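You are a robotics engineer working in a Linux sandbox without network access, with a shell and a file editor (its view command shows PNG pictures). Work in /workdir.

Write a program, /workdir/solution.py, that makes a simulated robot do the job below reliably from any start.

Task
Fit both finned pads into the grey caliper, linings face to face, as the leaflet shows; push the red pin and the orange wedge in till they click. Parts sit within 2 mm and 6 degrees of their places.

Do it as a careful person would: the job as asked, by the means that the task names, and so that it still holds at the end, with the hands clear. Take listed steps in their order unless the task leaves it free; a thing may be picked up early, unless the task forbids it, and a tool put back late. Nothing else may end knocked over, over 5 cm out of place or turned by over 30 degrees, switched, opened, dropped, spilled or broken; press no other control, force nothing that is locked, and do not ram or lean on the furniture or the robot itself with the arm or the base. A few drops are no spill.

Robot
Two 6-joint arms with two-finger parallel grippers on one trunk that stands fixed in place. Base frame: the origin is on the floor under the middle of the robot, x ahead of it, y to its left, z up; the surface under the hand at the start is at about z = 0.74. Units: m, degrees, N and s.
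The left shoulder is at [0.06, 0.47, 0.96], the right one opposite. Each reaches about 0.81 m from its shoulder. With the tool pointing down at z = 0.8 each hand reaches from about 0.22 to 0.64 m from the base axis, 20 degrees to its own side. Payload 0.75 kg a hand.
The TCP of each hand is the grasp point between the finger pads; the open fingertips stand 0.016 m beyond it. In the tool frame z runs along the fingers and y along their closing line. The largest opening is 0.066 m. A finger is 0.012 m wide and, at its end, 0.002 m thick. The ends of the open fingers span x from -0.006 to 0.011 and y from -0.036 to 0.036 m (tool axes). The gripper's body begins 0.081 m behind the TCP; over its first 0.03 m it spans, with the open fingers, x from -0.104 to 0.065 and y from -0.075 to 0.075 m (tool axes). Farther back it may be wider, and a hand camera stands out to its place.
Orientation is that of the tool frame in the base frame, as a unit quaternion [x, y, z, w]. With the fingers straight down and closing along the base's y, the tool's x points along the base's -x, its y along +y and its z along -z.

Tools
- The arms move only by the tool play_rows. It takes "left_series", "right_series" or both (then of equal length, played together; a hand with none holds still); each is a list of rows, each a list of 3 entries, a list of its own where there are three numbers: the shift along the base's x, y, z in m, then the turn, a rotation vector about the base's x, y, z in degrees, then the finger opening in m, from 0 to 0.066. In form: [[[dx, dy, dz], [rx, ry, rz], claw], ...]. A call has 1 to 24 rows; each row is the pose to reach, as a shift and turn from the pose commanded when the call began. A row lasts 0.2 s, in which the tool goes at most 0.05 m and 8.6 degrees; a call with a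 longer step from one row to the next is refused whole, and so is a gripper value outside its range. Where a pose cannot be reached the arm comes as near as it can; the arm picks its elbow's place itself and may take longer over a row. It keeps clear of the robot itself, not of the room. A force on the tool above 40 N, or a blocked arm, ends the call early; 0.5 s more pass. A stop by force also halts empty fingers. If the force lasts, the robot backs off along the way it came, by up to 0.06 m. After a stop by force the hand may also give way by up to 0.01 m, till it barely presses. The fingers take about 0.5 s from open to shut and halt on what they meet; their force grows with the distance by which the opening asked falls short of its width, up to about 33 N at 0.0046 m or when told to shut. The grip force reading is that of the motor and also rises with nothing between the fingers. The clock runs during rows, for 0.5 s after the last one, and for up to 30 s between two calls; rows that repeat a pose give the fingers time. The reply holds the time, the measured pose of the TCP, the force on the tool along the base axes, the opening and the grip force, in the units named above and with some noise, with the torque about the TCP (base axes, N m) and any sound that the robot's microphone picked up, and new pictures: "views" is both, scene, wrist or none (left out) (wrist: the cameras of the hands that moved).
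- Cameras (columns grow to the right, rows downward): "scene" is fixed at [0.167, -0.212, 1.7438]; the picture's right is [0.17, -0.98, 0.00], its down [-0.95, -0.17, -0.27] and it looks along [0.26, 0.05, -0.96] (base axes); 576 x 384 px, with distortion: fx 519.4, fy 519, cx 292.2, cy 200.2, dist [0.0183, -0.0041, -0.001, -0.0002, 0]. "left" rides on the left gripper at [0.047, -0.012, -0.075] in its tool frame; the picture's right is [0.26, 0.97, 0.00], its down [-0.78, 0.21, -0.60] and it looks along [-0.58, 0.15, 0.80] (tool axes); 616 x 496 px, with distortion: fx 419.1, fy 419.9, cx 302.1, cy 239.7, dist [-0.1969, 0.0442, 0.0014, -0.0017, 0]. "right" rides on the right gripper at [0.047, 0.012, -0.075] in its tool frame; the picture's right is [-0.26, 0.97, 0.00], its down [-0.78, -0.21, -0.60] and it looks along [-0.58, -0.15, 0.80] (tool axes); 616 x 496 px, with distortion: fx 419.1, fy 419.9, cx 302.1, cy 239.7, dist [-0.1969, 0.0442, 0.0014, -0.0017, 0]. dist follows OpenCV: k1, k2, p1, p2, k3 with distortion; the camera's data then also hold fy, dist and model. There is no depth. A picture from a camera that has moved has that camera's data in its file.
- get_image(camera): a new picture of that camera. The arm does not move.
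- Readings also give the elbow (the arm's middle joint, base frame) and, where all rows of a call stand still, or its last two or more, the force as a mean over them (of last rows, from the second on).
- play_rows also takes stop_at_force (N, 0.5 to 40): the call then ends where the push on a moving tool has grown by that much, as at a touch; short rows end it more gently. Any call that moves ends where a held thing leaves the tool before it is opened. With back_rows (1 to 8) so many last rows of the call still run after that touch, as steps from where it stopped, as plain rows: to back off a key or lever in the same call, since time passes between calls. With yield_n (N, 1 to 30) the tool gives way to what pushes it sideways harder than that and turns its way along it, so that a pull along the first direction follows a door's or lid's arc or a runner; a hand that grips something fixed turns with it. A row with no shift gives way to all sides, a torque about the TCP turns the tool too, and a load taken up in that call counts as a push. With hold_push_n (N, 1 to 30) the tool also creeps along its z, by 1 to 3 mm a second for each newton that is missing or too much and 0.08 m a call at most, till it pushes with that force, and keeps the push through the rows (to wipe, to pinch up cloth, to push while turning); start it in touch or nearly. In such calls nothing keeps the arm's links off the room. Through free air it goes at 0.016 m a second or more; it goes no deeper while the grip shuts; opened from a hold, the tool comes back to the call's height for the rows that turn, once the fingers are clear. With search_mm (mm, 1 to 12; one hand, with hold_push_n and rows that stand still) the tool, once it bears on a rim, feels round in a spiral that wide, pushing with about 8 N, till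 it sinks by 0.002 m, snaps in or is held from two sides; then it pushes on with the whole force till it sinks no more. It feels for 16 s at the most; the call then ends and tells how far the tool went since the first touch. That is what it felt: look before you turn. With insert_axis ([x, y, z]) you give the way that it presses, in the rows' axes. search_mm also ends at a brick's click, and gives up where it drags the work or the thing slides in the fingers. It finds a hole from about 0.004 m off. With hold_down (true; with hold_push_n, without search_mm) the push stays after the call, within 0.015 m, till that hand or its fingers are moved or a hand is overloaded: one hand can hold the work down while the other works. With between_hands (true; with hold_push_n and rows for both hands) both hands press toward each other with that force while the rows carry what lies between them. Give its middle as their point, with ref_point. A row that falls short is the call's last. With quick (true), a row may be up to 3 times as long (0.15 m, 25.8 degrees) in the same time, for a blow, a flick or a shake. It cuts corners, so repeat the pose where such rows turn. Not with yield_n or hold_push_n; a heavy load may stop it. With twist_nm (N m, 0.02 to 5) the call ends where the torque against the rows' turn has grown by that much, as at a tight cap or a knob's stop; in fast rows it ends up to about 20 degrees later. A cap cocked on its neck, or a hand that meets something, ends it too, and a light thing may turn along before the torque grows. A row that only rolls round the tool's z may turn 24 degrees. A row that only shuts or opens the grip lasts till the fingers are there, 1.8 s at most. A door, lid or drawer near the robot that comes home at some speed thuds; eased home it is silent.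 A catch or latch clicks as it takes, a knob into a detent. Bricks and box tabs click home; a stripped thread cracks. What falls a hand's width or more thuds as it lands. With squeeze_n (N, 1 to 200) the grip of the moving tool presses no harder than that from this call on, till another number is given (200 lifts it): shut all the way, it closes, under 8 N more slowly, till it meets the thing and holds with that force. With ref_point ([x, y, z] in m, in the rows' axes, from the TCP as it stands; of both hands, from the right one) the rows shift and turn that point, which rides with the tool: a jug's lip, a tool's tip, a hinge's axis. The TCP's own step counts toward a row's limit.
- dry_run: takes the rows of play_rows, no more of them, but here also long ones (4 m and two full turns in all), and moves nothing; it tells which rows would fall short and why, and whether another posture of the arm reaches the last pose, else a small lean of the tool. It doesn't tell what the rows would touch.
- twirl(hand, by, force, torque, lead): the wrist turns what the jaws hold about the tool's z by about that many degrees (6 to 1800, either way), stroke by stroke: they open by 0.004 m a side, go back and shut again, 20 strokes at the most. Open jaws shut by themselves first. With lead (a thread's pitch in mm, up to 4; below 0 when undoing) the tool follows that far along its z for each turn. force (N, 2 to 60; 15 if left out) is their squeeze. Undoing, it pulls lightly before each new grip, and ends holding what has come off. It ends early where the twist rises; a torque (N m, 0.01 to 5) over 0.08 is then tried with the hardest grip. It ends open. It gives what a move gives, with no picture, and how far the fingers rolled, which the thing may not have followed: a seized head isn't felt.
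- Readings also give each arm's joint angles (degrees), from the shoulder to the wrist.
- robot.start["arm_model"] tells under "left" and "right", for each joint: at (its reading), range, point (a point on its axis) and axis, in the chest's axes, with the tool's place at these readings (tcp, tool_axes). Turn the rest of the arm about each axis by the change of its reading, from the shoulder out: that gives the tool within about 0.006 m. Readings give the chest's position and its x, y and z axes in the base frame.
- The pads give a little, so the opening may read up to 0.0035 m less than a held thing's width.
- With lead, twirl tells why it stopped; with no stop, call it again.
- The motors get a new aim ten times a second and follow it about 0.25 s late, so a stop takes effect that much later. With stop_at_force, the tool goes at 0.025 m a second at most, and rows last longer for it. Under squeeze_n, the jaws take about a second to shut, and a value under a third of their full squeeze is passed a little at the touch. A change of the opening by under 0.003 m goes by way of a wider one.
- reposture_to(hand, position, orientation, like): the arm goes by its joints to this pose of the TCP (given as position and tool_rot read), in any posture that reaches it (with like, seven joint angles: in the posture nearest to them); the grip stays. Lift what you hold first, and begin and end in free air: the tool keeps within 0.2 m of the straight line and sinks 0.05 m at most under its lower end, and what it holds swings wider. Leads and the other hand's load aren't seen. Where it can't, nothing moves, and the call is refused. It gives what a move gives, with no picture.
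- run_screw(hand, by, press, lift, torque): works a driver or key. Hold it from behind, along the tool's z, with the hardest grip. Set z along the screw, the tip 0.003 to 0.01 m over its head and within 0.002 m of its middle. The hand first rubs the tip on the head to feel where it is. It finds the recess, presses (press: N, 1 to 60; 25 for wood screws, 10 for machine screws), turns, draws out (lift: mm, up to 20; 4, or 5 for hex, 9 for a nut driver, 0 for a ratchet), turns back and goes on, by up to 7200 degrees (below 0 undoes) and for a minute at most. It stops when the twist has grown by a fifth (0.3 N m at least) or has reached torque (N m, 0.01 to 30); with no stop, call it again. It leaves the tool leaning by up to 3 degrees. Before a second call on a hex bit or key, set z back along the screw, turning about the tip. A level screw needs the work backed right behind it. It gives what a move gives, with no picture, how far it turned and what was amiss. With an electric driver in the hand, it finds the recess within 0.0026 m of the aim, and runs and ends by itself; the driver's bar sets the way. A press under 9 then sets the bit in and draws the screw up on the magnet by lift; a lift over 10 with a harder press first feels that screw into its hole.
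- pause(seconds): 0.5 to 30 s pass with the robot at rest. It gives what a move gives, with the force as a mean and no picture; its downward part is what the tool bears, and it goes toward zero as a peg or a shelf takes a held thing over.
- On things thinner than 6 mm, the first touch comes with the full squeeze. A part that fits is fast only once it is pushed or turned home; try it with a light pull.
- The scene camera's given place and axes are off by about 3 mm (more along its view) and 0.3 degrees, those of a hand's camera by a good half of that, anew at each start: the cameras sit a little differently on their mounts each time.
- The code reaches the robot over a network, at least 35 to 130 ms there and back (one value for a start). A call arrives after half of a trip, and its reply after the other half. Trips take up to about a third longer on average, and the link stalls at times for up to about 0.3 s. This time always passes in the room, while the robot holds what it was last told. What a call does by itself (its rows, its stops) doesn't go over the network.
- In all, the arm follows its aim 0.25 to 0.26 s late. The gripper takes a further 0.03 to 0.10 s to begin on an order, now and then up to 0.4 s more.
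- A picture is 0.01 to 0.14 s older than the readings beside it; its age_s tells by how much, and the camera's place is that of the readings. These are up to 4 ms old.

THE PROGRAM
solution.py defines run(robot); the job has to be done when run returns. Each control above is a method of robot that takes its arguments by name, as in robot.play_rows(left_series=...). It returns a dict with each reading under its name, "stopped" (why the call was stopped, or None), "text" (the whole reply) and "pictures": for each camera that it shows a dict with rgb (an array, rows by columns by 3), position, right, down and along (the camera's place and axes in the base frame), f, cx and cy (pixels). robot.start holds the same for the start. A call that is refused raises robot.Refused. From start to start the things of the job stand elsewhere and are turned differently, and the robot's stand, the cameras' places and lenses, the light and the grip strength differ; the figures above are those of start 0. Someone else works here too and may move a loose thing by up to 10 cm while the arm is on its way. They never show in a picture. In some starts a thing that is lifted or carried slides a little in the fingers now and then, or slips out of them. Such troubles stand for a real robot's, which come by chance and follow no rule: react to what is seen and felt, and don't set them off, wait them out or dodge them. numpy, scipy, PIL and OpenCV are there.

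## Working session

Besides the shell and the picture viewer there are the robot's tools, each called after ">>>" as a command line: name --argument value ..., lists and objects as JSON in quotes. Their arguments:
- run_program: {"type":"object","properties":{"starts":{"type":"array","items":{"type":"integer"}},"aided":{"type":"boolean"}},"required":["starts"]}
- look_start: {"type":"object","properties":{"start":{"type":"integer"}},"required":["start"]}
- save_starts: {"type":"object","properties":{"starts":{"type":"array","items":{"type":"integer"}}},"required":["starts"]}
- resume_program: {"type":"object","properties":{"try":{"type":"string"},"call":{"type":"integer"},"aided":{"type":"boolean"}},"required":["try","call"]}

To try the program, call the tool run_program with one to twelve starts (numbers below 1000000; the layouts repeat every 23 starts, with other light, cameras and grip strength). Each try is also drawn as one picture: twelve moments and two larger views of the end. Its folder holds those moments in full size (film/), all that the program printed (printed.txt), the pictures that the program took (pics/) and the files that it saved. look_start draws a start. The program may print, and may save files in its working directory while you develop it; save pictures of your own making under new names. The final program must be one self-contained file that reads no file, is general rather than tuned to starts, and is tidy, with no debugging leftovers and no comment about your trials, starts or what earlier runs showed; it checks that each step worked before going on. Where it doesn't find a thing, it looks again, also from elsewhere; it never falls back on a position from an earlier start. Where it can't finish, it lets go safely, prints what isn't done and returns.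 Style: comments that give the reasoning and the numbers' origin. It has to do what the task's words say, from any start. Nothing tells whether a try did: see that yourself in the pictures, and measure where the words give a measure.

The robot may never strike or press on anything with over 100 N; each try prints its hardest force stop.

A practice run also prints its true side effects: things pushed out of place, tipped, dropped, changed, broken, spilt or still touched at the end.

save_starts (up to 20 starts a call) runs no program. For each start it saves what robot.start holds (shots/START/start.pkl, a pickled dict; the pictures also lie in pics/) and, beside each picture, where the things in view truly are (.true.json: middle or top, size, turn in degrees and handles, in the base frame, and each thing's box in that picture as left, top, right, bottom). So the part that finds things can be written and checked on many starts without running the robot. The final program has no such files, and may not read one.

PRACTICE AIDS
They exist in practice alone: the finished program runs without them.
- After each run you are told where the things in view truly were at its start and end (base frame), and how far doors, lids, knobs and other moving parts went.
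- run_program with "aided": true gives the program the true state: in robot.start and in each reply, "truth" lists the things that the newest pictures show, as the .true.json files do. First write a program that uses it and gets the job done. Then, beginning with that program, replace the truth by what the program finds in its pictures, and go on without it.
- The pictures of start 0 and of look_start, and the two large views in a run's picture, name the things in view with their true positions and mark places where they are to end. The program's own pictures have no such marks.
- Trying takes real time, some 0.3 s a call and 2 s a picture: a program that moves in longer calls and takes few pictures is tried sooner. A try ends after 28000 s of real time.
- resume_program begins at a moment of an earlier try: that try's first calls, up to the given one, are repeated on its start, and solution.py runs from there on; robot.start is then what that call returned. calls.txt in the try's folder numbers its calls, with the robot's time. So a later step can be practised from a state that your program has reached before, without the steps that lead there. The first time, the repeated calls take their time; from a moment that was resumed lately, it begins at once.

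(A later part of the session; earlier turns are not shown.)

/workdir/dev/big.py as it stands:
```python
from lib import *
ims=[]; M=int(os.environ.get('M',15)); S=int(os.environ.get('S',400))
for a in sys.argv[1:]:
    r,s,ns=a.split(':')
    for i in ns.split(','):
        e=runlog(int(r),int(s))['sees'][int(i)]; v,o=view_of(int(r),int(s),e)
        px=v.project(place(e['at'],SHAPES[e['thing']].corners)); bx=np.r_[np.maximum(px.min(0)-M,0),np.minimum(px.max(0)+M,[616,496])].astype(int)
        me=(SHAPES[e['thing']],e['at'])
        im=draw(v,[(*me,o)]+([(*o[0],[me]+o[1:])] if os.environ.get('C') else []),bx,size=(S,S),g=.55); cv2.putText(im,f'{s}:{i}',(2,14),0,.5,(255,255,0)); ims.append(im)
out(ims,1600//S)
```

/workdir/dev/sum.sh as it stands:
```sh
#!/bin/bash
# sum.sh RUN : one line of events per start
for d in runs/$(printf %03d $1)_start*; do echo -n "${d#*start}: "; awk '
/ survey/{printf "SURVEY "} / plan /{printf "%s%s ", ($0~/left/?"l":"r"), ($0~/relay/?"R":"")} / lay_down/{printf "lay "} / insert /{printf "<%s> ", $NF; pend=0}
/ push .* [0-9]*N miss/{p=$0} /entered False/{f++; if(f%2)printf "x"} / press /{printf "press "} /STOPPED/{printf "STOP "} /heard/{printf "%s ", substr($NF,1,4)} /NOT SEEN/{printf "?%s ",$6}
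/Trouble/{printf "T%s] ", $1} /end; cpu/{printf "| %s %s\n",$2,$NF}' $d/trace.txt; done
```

```bash
cd /workdir; bash dev/sum.sh 28; grep -n "TEST\|Trouble\|plan\|insert" runs/028_start7/trace.txt | cut -c1-120
```

```text
1: SURVEY l l ?pad T[40] SURVEY l <pad> xxr <pad> r <pin> T[189] T[190] SURVEY ?pin r <pin> snap l l ?pin ?wedge T[273] SURVEY l <wedge> snap | 886s] 417s
2: SURVEY l l <pad> T[53] T[54] SURVEY l <pad> r <pad> thud T[145] T[146] SURVEY rR lay r <pad> r r ?pin ?pin T[242] SURVEY r <pin> T[282] T[283] SURVEY ?pin ?pin ?pin r <pin> xpress snap r <wedge> snap | 1198s] 534s
20: SURVEY l l ?pad T[42] SURVEY l <pad> xr <pad> T[143] T[144] SURVEY r <pad> r <pin> snap r r ?pin ?wedge T[267] SURVEY r <wedge> snap | 870s] 425s
32: SURVEY l <pad> r <pad> r <pin> thud T[136] xT[137] SURVEY ?pin ?pin ?pin r <pin> thud STOP T[204] SURVEY ?pin ?pin ?pin T[239] SURVEY ?pin ?pin ?pin rR lay r <pin> STOP STOP STOP STOP STOP STOP STOP STOP press snap r l ?pin ?wedge T[364] SURVEY r <wedge> T[405] T[406] SURVEY ?wedge T[439] SURVEY ?wedge T[471] SURVEY r <wedge> snap | 1462s] 736s
40: SURVEY ?pad l <pad> xx?pad r <pad> thud T[111] T[112] SURVEY r <pad> r r ?pin ?pin T[185] SURVEY r <pin> T[226] xT[227] SURVEY ?pin ?pin ?pin rR ?pin T[263] SURVEY ?pin ?pin ?pin r <pin> press snap r l ?pin ?wedge T[369] SURVEY r <wedge> thud T[411] T[412] SURVEY ?wedge T[442] SURVEY ?wedge T[475] SURVEY T[508] T[514] T[519] T[524] | 1477s] 771s
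7: SURVEY l l ?pad T[43] SURVEY l <pad> thud T[89] T[90] SURVEY l <pad> rR rR ?pad T[163] SURVEY rR lay l <pad> ?pad ?pad T[228] xlay l <pad> ?pad ?pad T[256] xlay l <pad> ?pad ?pad T[282] xlay l <pad> ?pad ?pad ?pad ?pad x?pad ?pad ?pad ?pad ?pad ?pad x?pad ?pad ?pad ?pad ?pad ?pad ?pad ?pad x?pad ?pad ?pad ?pad T[398] xlay l <pad> ?pad ?pad T[424] | 1119s] 577s
77: SURVEY l <pad> press r <pad> thud T[110] T[111] SURVEY r <pad> r <pin> snap r <wedge> snap | 702s] 291s
80: SURVEY l <pad> r r ?pad T[84] SURVEY r <pad> xxr <pin> T[189] xT[190] SURVEY ?pin ?pin ?pin T[223] T[228] T[234] T[239] | 656s] 400s
26:[40 126s] plan first pad [301. -11. 743.] left w28 lean 52 skew -0  0s
27:[40 126s] TEST moved pad [25. 14.  0.]
28:[40 126s] plan first pad [325.   3. 743.] left w28 lean 44 skew -0  0s
32:[43 140s] >> Trouble: the pad is no longer where it was.
52:[77 246s] plan first pad [399. 167. 743.] left w28 lean 60 skew -0  0s
58:[84 263s] insert left first pad
61:[87 275s] TEST drop first pad [452. -47. 932.]
63:[89 278s] >> Trouble: TEST: it left the tool 89.
64:[90 280s] >> Trouble: the left hand does not hold the pad.
85:[125 392s] plan first pad [301. -11. 743.] left w28 lean 68 skew -0  0s
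91:[134 418s] insert left first pad
121:[161 477s] plan second pad [ 443. -141.  745.] right w40 lean 96 skew -20 relay 6s
122:[161 477s] TEST moved pad [ 11. -33.   0.]
123:[161 477s] plan second pad [ 454. -174.  745.] right w28 lean 96 skew 0 relay 7s
126:[163 497s] >> Trouble: the pad is no longer where it was.
141:[191 584s] plan second pad [ 443. -141.  745.] right w40 lean 96 skew -20 relay 6s
152:[212 641s] plan second pad [269.  -1. 745.] left w28 lean 76 skew 0  0s
156:[222 663s] insert left second pad
164:[228 678s] >> Trouble: the second pad is not to be seen in the fingers.
178:[241 714s] plan second pad [348. -19. 745.] left w28 lean 76 skew 0  0s
184:[250 734s] insert left second pad
193:[256 748s] >> Trouble: the second pad is not to be seen in the fingers.
208:[268 783s] plan second pad [347. -19. 745.] left w28 lean 68 skew 0  0s
215:[276 801s] insert left second pad
224:[282 815s] >> Trouble: the second pad is not to be seen in the fingers.
239:[294 851s] plan second pad [348. -22. 745.] left w28 lean 68 skew 0  0s
246:[303 870s] insert left second pad
360:[398 1053s] >> Trouble: the second pad does not enter the caliper.
375:[410 1087s] plan second pad [349. -21. 745.] left w28 lean 76 skew 0  0s
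381:[417 1104s] insert left second pad
390:[424 1119s] >> Trouble: the second pad is not to be seen in the fingers.
```

```bash
cd /workdir && sed -n 152,164p runs/028_start7/trace.txt | cut -c1-130;  sed -n 246,262p runs/028_start7/trace.txt | cut -c1-130; ids=$( (sed -n 156,163p runs/028_start7/trace.txt; sed -n 246,262p runs/028_start7/trace.txt) | grep "see #.* pad [0N]" | sed 's/.*#\([0-9]*\).*/\1/' | head -12 | paste -sd,); M=60 S=390 python3 dev/big.py 28:7:$ids
```

```text
[212 641s] plan second pad [269.  -1. 745.] left w28 lean 76 skew 0  0s
[212 641s] take pad left 
[214 648s]   see #102 l pad 0.59 n383 [-0.3 -0.   0.1 -0.3 -0.3  0.3]
[216 651s]   see #103 l pad 0.55 n369 [0.2 0.  0.3 0.  0.1 0.1]
[222 663s] insert left second pad
[223 663s]   see #104 l pad 0.56 n289 [ 1.1 -0.7  0.7  0.  -0.3 -0.1]
[226 673s]   see #105 l caliper 0.60 n383 [ 0.  -0.2  0.3 -0.  -0.  -0.1]
[226 673s]   see #106 l pad 0.55 n289 [ 0.   0.1 -0.   0.  -0.2  0.1]
[228 678s]   view from r [-149.  -87.   74.] q [ 57.  10. 113. -47.  27.  46.]
[228 678s]   see #107 r caliper 0.41 n353 [-0.1 -0.3 -0.2 -0.   0.  -0. ]
[228 678s]   see #108 r pad NOT SEEN 
[228 678s]   see #109 r pad NOT SEEN 
[228 678s] >> Trouble: the second pad is not to be seen in the fingers.
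[303 870s] insert left second pad
[304 871s]   see #162 l pad board 0.58 n104 [0.1 0.4 0.1 0.  0.  0. ]
[304 871s]   see #163 l pad 0.51 n275 [ 1.  -0.3  1.   0.4  0.3 -0.5]
[307 878s]   see #164 l caliper 0.59 n357 [-0.  -0.1  0.1 -0.   0.   0. ]
[307 878s]   see #165 l pad 0.63 n276 [ 0.  -0.3 -0.4  0.2 -0.1  0.2]
[309 886s]   view from r [-157.  -91.   35.] q [ 71.  24. 116. -97.  57.  54.]
[309 886s]   see #166 r caliper 0.41 n566 [-0.1 -0.2 -0.2 -0.1  0.   0. ]
[309 886s]   see #167 r pad 0.40 n265 [ 0.1  0.1 -0.1 -0.4  0.4  0. ]
[311 889s]   see #168 l caliper 0.59 n277 [ 0.   0.   0.1 -0.  -0.  -0. ]
[311 889s]   see #169 l pad 0.55 n275 [-0.  -0.  -0.   0.3 -0.1 -0.1]
[312 890s]   see #170 r caliper 0.39 n554 [-0.1  0.  -0.  -0.   0.   0. ]
[312 890s]   see #171 r pad 0.35 n287 [ 0.1  0.2  0.4 -0.3 -0.1  0.2]
[314 894s]   push [-0.1 -0.2 -7.9] 0N miss [-0.4 -0.2  0. ] F [3.7, -2.2, 4.0] w 26.6 q2 76
[315 895s]   see #172 r caliper 0.39 n550 [-0.   0.   0.1 -0.  -0.   0. ]
[315 895s]   see #173 r pad NOT SEEN 
[315 895s]   see #174 r pad NOT SEEN 
[316 899s]   push [ 0.  -0.   3.5] 0N miss [ 0.1  0.5 -1.6] F [12.7, -11.7, -11.1] w 26.6 q2 76
```

View /workdir/v/a.png

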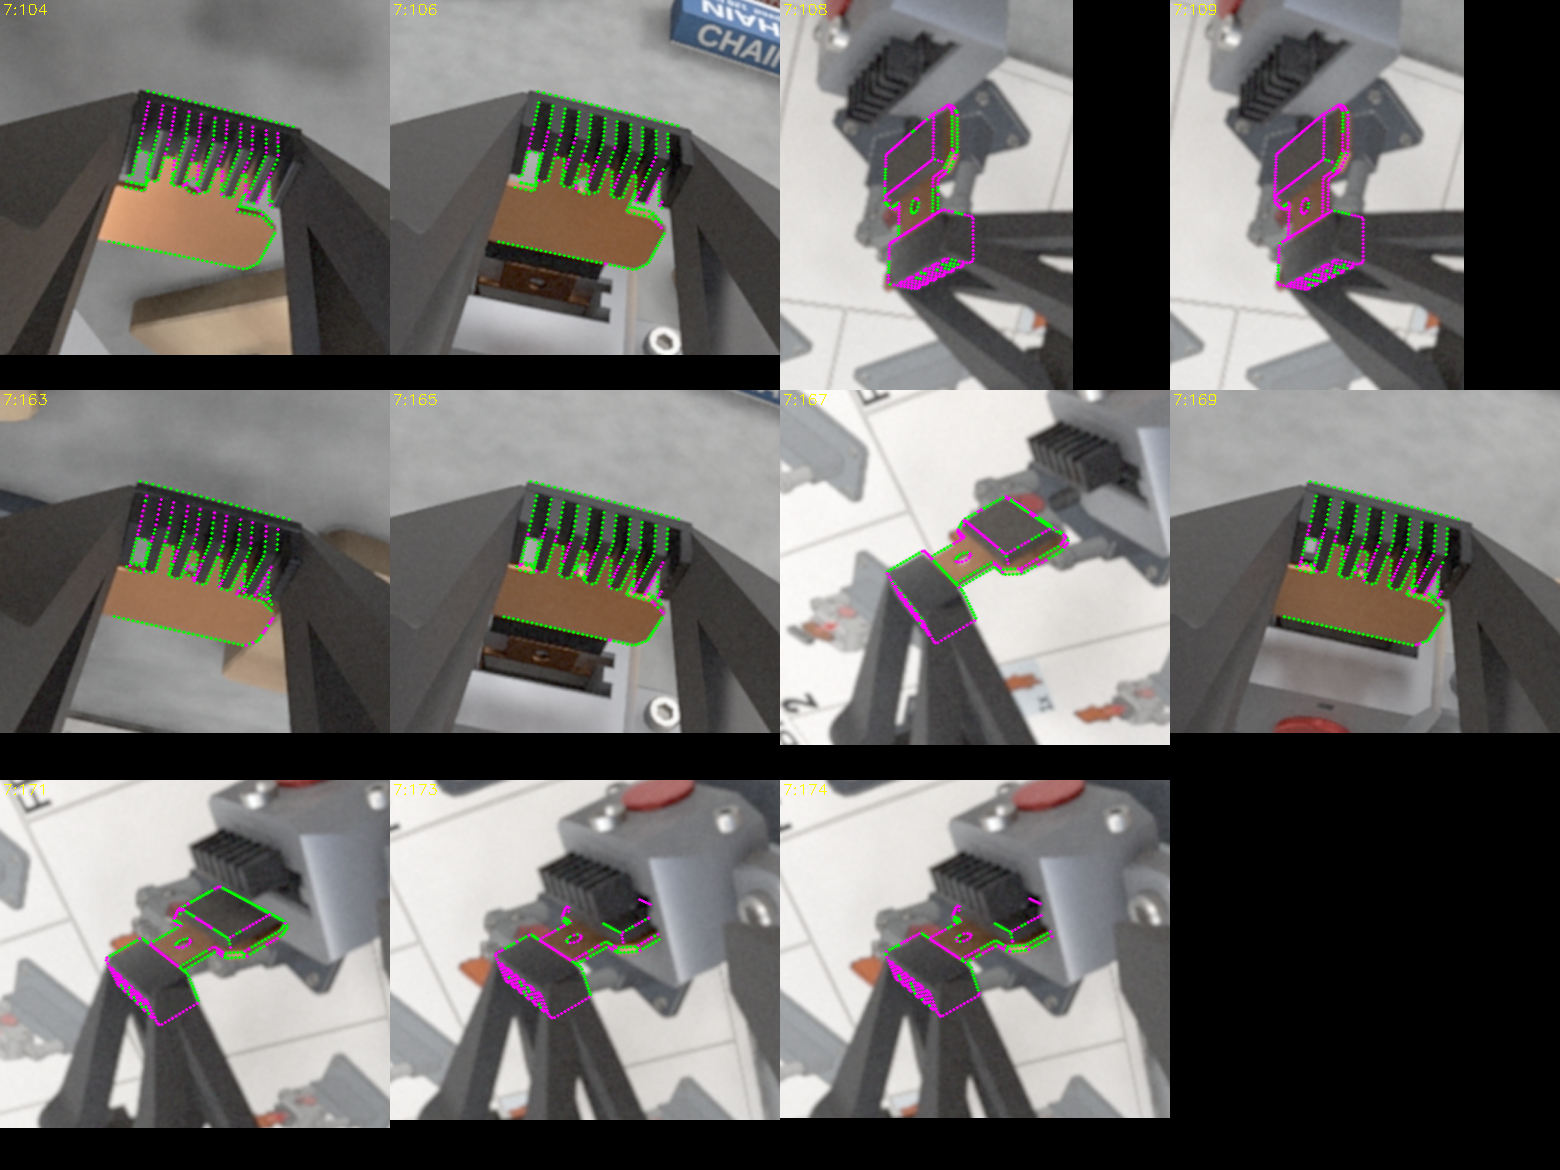

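```bash
cd /workdir && wc -l src/* && cat src/10_geometry.py src/20_parts.py
```

```text
  235 src/10_geometry.py
   98 src/20_parts.py
  272 src/30_view.py
   61 src/40_belief.py
  276 src/50_arm.py
  134 src/60_sight.py
  172 src/65_cell.py
  128 src/68_search.py
  220 src/70_hands.py
  329 src/80_job.py
 1925 total
import contextlib
import functools
import heapq
import itertools
import re

import cv2
import numpy as np
from scipy.linalg import block_diag
from scipy.spatial import ConvexHull
from scipy.spatial.transform import Rotation

# ---------------------------------------------------------------- geometry
# Millimetres and degrees throughout; a pose is a 4 x 4 matrix.

BENCH = 740.0
X, Y, Z = np.eye(3)


def norm(v):
    return float(np.linalg.norm(v))


def unit(v):
    v = np.asarray(v, float)
    return v / np.maximum(np.linalg.norm(v, axis=-1, keepdims=True), 1e-12)


def rx(a):
    c, s = np.cos(np.radians(a)), np.sin(np.radians(a))
    return np.array([[1, 0, 0], [0, c, -s], [0, s, c]])


def ry(a):
    c, s = np.cos(np.radians(a)), np.sin(np.radians(a))
    return np.array([[c, 0, s], [0, 1, 0], [-s, 0, c]])


def rz(a):
    c, s = np.cos(np.radians(a)), np.sin(np.radians(a))
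    return np.array([[c, -s, 0], [s, c, 0], [0, 0, 1]])


def turn(vector):
    return cv2.Rodrigues(np.radians(np.asarray(vector, float)))[0]


def rotvec(R):
    return Rotation.from_matrix(R[:3, :3]).as_rotvec(degrees=True)


def angle(a, b):
    return float(np.degrees(np.arccos(np.clip(unit(a) @ unit(b), -1, 1))))


def heading(v):
    return float(np.degrees(np.arctan2(v[1], v[0])))


def pose(R=None, p=None):
    T = np.eye(4)
    if R is not None:
        T[:3, :3] = R
    if p is not None:
        T[:3, 3] = p
    return T


def shift(p):
    return pose(None, p)


def inv(T):
    return pose(T[:3, :3].T, -T[:3, :3].T @ T[:3, 3])


def place(T, points):
    return np.asarray(points, float) @ T[:3, :3].T + T[:3, 3]


def nudged(T, step):
    """T shifted by step[:3] and turned about its own origin by step[3:] (outer axes)."""
    return pose(turn(step[3:]) @ T[:3, :3], T[:3, 3] + step[:3])


def gap(A, B):
    """The step that nudges B to A."""
    return np.r_[A[:3, 3] - B[:3, 3], rotvec(A[:3, :3] @ B[:3, :3].T)]


def spread(shifts, turns, T=None):
    """Covariance of a pose known to so many mm and degrees, the turns about T's axes if given."""
    axes = np.eye(6) if T is None else block_diag(np.eye(3), T[:3, :3])
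    return axes @ np.diag(np.r_[np.ones(3) * shifts, np.ones(3) * turns] ** 2) @ axes.T


def about(doubt, T, point):
    """The covariance of T if the turns of this doubt go about a point given in T's axes."""
    carry = np.eye(6)
    carry[:3, 3:] = np.radians(np.cross(T[:3, :3] @ point, np.eye(3))).T
    return carry @ doubt @ carry.T


def box(xs, ys, zs):
    return np.array(list(itertools.product(xs, ys, zs)), float)


def prism(axis, outline, ends):
    """An outline in the two other axes (in x, y, z order), drawn out along an axis."""
    return np.vstack([np.insert(np.asarray(outline, float), axis, e, axis=1) for e in ends])


def circle(a, b, radius, corners=16):
    t = (np.arange(corners) + 0.5) * 2 * np.pi / corners
    return np.c_[a + radius * np.cos(t), b + radius * np.sin(t)]


def rounded(half_a, half_b, radius):
    t = np.radians([0, 22.5, 45, 67.5, 90])
    arc = np.c_[half_a - radius + radius * np.cos(t), half_b - radius + radius * np.sin(t)]
    return np.vstack([arc * s for s in ([1, 1], [1, -1], [-1, 1], [-1, -1])])


def mirrored(points, axis=0):
    points = np.asarray(points, float)
    twin = points.copy()
    twin[:, axis] *= -1
    return np.vstack([points, twin])


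# How a solid stands out from whatever lies behind it. GREY says no more than that it isn't warm.
PLAIN, DARK, BRIGHT, WARM, GREY = range(5)


class Shape:
    """A rigid thing as convex solids, each (corner points, tone), with marks along their edges."""

    def __init__(self, solids, spacing):
        self.corners = np.vstack([points for points, _ in solids])
        hulls = [ConvexHull(points) for points, _ in solids]
        faces = [h.equations[np.unique(h.equations.round(3), axis=0, return_index=True)[1]]
                 for h in hulls]
        self.faces = np.vstack(faces).astype(np.float32)
        self.first_face = np.cumsum([0] + [len(f) for f in faces[:-1]])
        self.low, self.high = self.corners.min(0), self.corners.max(0)
        self.middle, self.size = (self.low + self.high) / 2, float((self.high - self.low).max())
        self.radius = float(np.linalg.norm(self.corners - self.middle, axis=1).max())
        self._mark_edges(hulls, [tone for _, tone in solids], spacing)
        self._mark_faces(hulls, [tone for _, tone in solids], 2 * spacing)
        self.probes = np.vstack([self.corners, self.points])

    def _mark_edges(self, hulls, tones, spacing):
        marks, offset, run = [], 0, 0.0
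        for number, (hull, tone) in enumerate(zip(hulls, tones)):
            for f, (triangle, others) in enumerate(zip(hull.simplices, hull.neighbors)):
                for k, g in enumerate(others):
                    n1, n2 = hull.equations[f, :3], hull.equations[g, :3]
                    if g < f or n1 @ n2 > 0.999:
                        continue
                    a, b = np.delete(triangle, k) + offset
                    run += norm(self.corners[a] - self.corners[b]) / spacing
                    count, run = int(run), run % 1
                    marks += [(a, b, (i + 0.5) / count, number, tone, *n1, *n2) for i in range(count)]
            offset += len(hull.points)
        marks = np.array(marks)
        a, b = self.corners[marks[:, 0].astype(int)], self.corners[marks[:, 1].astype(int)]
        points, n1, n2 = a + (b - a) * marks[:, 2:3], marks[:, 5:8], marks[:, 8:11]
        # An edge shows nothing where it is buried, or where one of its faces runs on flush.
        keep = self.distance(points + 0.05 * unit(n1 + n2)) > 0
        for n, other in ((n1, n2), (n2, n1)):
            beyond = points + 0.3 * unit(other - n * np.sum(n * other, 1, keepdims=True))
            keep &= (self.distance(beyond - 0.03 * n) > 0) | (self.distance(beyond + 0.03 * n) < 0)
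        self.marks = marks[keep]
        self.points, self.along = points[keep], unit(b - a)[keep]
        self.n1, self.n2, self.tone = n1[keep], n2[keep], marks[keep, 4].astype(int)
        # The way into the slit that an edge borders, if any, as between two fins.
        self.slit = sum(n * (self.distance(self.points + 3 * n - 0.3 * other) < 0)[:, None] * (self.tone == DARK)[:, None]
                        for n, other in ((self.n1, self.n2), (self.n2, self.n1)))
        self.sharp = (np.sum(self.n1 * self.n2, 1) < np.cos(np.radians(35))) & (self.tone != DARK) | self.slit.any(1)

    def _mark_faces(self, hulls, tones, spacing):
        spots, dice = [], np.random.default_rng(0)
        for hull, tone in zip(hulls, tones):
            for triangle, face in zip(hull.points[hull.simplices], hull.equations):
                count = int(norm(np.cross(*(triangle[1:] - triangle[0]))) / 2 / spacing ** 2 + dice.random())
                spots += [(*(mix @ triangle + 0.15 * face[:3]), *face[:3], tone)
                          for mix in dice.dirichlet([1, 1, 1], count)]
        spots = np.array(spots)
        spots = spots[self.distance(spots[:, :3]) > 0.1]
        self.spots, self.spot_normal, self.spot_tone = spots[:, :3], spots[:, 3:6], spots[:, 6].astype(int)

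    def _heights(self, points):
        return np.asarray(points, np.float32) @ self.faces[:, :3].T + self.faces[:, 3]

    def distance(self, points):
        """How far points lie outside at least; below zero inside."""
        return np.maximum.reduceat(self._heights(points), self.first_face, axis=1).min(1)

    def hides(self, points, eye):
        """Which points the shape hides from the eye; those on its own skin count as outside."""
        aside = np.linalg.norm(np.cross(self.middle - eye, unit(points - eye)), axis=1)
        if not np.any(aside < self.radius):
            return np.zeros(len(points), bool)
        start, end = self._heights(points) + 0.04, self._heights(eye) + 0.04
        fall = start - end
        fall[fall == 0] = 1e-9
        cut = start / fall
        enter = np.maximum.reduceat(np.where(fall > 0, cut, 0), self.first_face, axis=1)
        leave = np.minimum.reduceat(np.where(fall < 0, cut, 1), self.first_face, axis=1)
        return (np.maximum(enter, 0) < np.minimum(leave, 1)).any(1)

    def edges_seen(self, eye, most):
        """Up to so many marks that the eye sees, and which of them lie on a solid's outline."""
        sight = eye - self.points
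        front1, front2 = np.sum(self.n1 * sight, 1) > 0, np.sum(self.n2 * sight, 1) > 0
        index = np.flatnonzero((front1 != front2) | (front1 & front2 & self.sharp))
        index = index[::len(index) // most + 1]
        index = index[~self.hides(self.points[index], eye)]
        return index, (front1 != front2)[index]


def apart(a, A, b, B, enough):
    """How far the shapes a and b lie apart at the poses A and B, counted up to enough."""
    to_b = inv(B) @ A
    middle = place(to_b, a.middle)
    if norm(middle - np.clip(middle, b.low, b.high)) > a.radius + enough:
        return enough
    for one, other, T in ((a, b, to_b), (b, a, inv(to_b))):
        points = place(T, one.probes)
        points = points[np.all((points > other.low - enough) & (points < other.high + enough), 1)]
        if len(points):
            enough = min(enough, float(other.distance(points).min()))
    return enough


# ---------------------------------------------------------------- the parts
# All sizes are measured off the parts in close pictures.


def caliper_solids():
    """Origin on the bench under the slot, x along the slot, the pin's bushing towards -y."""
    solids = [(prism(2, rounded(65, 35, 8.3), (1.5, 7.5)), DARK),
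              (box((-44.5, 44.5), (-9.6, 9.6), (7.5, 45.5)), PLAIN),
              (box((-18.4, 18.4), (-6.5, 6.5), (71.5, 73.5)), PLAIN),
              (prism(1, circle(0, 97, 4.5), (-20, -23)), PLAIN)]
    solids += [(prism(2, circle(x, y, 4.65, 12), (7.5, 10.6)), BRIGHT) for x in (-54, 54) for y in (-24, 24)]
    end = [prism(2, circle(37, 0, 7.6, 12), (45.5, 74.6)),  # post
           prism(2, np.vstack([circle(37, 0, 9.2), [(26, 9), (26, -9)]]), (74.6, 82.3)),  # ear
           prism(2, circle(37, 0, 4.25, 12), (82.3, 88)),  # bolt
           mirrored([(18.4, 20, 101.5), (18.4, 20, 71.5), (22, 17, 101.5), (27, 15, 93.5), (27, 15, 71.5)], 1),
           mirrored([(18.4, 2, 101.5), (16, 2, 101.5), (18.4, 3.35, 99.4), (14.6, 3.35, 99.4),
                     (18.4, 3.35, 71.5), (14.6, 3.35, 71.5)], 1),  # rib between the two pockets
           prism(1, circle(23.7, 79.5, 3, 12), (-12, -19.5))]  # screw
    wall = prism(0, [(6.5, 101.5), (20, 101.5), (20, 71.5), (5.7, 71.5), (5.7, 99.5)], (-18.4, 18.4))
    cap = prism(1, circle(0, 81.6, 9.5, 24), (20, 22.3))
    for side in (1, -1):
        solids += [(points * [side, 1, 1], PLAIN) for points in end]
        solids += [(wall * [1, side, 1], PLAIN), (cap * [1, side, 1], WARM)]
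    return solids


def holder_solids(x, y, half_length, half_width):
    """Four wooden walls, 5 thick, round an upright slot."""
    walls = [box((-half_length - 5, half_length + 5), (half_width, half_width + 5), (11.5, 24.2)),
             box((half_length, half_length + 5), (-half_width, half_width), (11.5, 24.2))]
    return [(wall * [side, side, 1] + [x, y, 0], PLAIN) for wall in walls for side in (1, -1)]


def finger_solids(opening):
    """Both fingers in the tool's axes. Their inner faces lean 5.6 degrees, so the tips grip."""
    sections = [((-1.75, 8.25), (-0.05, 1.6), 16.4), ((-20.2, 18.2), (5.05, 25), -35), ((-23.75, 20.15), (6.05, 25), -45)]
    blade = np.vstack([box(xs, ys, (z,)) for xs, ys, z in sections])
    heel = prism(1, np.vstack([circle(16, -51.3, 11.7), [(-23.75, -45), (-28, -55), (-22, -63)]]), (6, 25))
    return [((points + [0, opening / 2, 0]) * [1, side, 1], DARK) for points in (blade, heel) for side in (1, -1)]


CALIPER = Shape(caliper_solids(), 1.5)

# Origin in the middle of the lower edge, x across, y towards the lining, z up to the fins.
PAD = Shape([(prism(1, mirrored([(16, 0), (18, 3), (18, 13.9), (14.1, 17.2)]), (-0.75, 0.75)), WARM),
             (box((-9, 9), (-0.75, 0.75), (17.2, 27.65)), WARM),
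             (np.vstack([box((-14.1, 14.1), (0.75,), (0.1, 15.2)), box((-13.2, 13.2), (3.2,), (1.9, 14.6))]), GREY),
             (prism(1, circle(0, 21.6, 2.06, 12), (-0.85, 0.85)), PLAIN),
             (box((-14, 14), (-1.4, 0.85), (27.65, 39)), DARK)]
            + [(box((x - 1, x + 1), (-7.8, -1.4), (27.65, 39)), DARK) for x in np.linspace(-13, 13, 7)], 1.0)

# Origin at the back of the head, y towards the point.
PIN = Shape([(prism(1, circle(0, 0, 3.9), (0, 8.8)), WARM),
             (np.vstack([prism(1, circle(0, 0, 1.35, 12), (8.8, 47.8)), [0, 50, 0]]), GREY)], 0.8)

# Origin between the tips of the fork, x across, z up to the tab.
WEDGE = Shape([(box((-12, -1.9), (-1.35, 1.35), (0, 20.5)), WARM),
               (box((1.9, 12), (-1.35, 1.35), (0, 20.5)), WARM),
               (box((-12, 12), (-1.35, 1.35), (20.5, 23)), WARM),
               (prism(1, mirrored([(18, 22.3), (18, 26), (13.1, 38.3)]), (-1.35, 1.35)), WARM),
               (prism(1, rounded(13.6, 8.05, 4.1) + [0, 46.35], (-2.5, 2.5)), WARM)], 1.0)

PAD_BOARD = Shape([(prism(2, rounded(39.8, 54.7, 6), (1.3, 11.5)), WARM)]
                  + holder_solids(0, -23.7, 18.7, 2.3) + holder_solids(0, 26.2, 18.7, 2.3), 2.5)

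PIN_BOARD = Shape([(prism(2, rounded(64.7, 54.7, 6), (1.3, 11.5)), WARM)] + holder_solids(34.8, 0, 12.4, 1.5)
                  + [(prism(1, [(-35, 11.5), (-35, 24.8), (x, 28.6), (x, 11.5)], (y - 2, y + 2)), PLAIN)
                     for x in (-41, -29) for y in (-8.4, 20)], 2.5)

# The leaflet's card leans back; origin in the middle of its foot.
LEAFLET = Shape([(prism(1, [(0, 0), (186, 265), (193, 265), (193, 0)], (-210, 210)), BRIGHT)], 15)

# In the caliper's axes, what only has to be kept clear of: the bench, the caliper's bleed nipple
# and hose fitting, and the room that the neighbouring jobs take up on both sides.
SURROUNDINGS = [Shape([(box((-260, 600), (-900, 900), (-40, 0)), PLAIN)], 200),
                Shape([(box((21, 45), (9, 27), (85, 112.5)), PLAIN)], 2.5),
                Shape([(box((-200, 400), (-900, -275), (0, 32)), PLAIN),
                       (box((-200, 400), (-900, -430), (0, 80)), PLAIN),
                       (box((-5, 400), (-900, -300), (0, 80)), PLAIN),
                       (box((-160, 400), (315, 900), (0, 50)), PLAIN),
                       (box((40, 400), (310, 900), (0, 170)), PLAIN)], 100)]

TIPS = np.array([3.25, 0, 16.4])  # the middle of the fingertips in the tool's axes
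FINGER = Shape(finger_solids(0)[::2], 2.0)
# Rail, camera, body, motor and wrist, in the tool's axes.
HAND = Shape([(box((-31, 31), (-75, 75), (-111, -70)), PLAIN), (box((31, 65), (-25, 25), (-111, -66)), PLAIN),
              (box((-32, 32), (-32, 32), (-160, -111)), PLAIN), (box((-104, -31), (-27, 27), (-145, -88)), PLAIN),
              (box((-45, 45), (-45, 45), (-240, -160)), PLAIN)], 10)


def grounded(shape, turns, yaws):
    """Poses in which a shape, so turned and then yawed, touches level ground with its middle over the origin."""
    turns = [rz(yaw) @ R for R in turns for yaw in yaws]
    return [pose(R, [*-(R @ shape.middle)[:2], -(shape.corners @ R[2]).min()]) for R in turns]


def stances(shape, tilts, yaws):
    return grounded(shape, map(rx, tilts), yaws)
```

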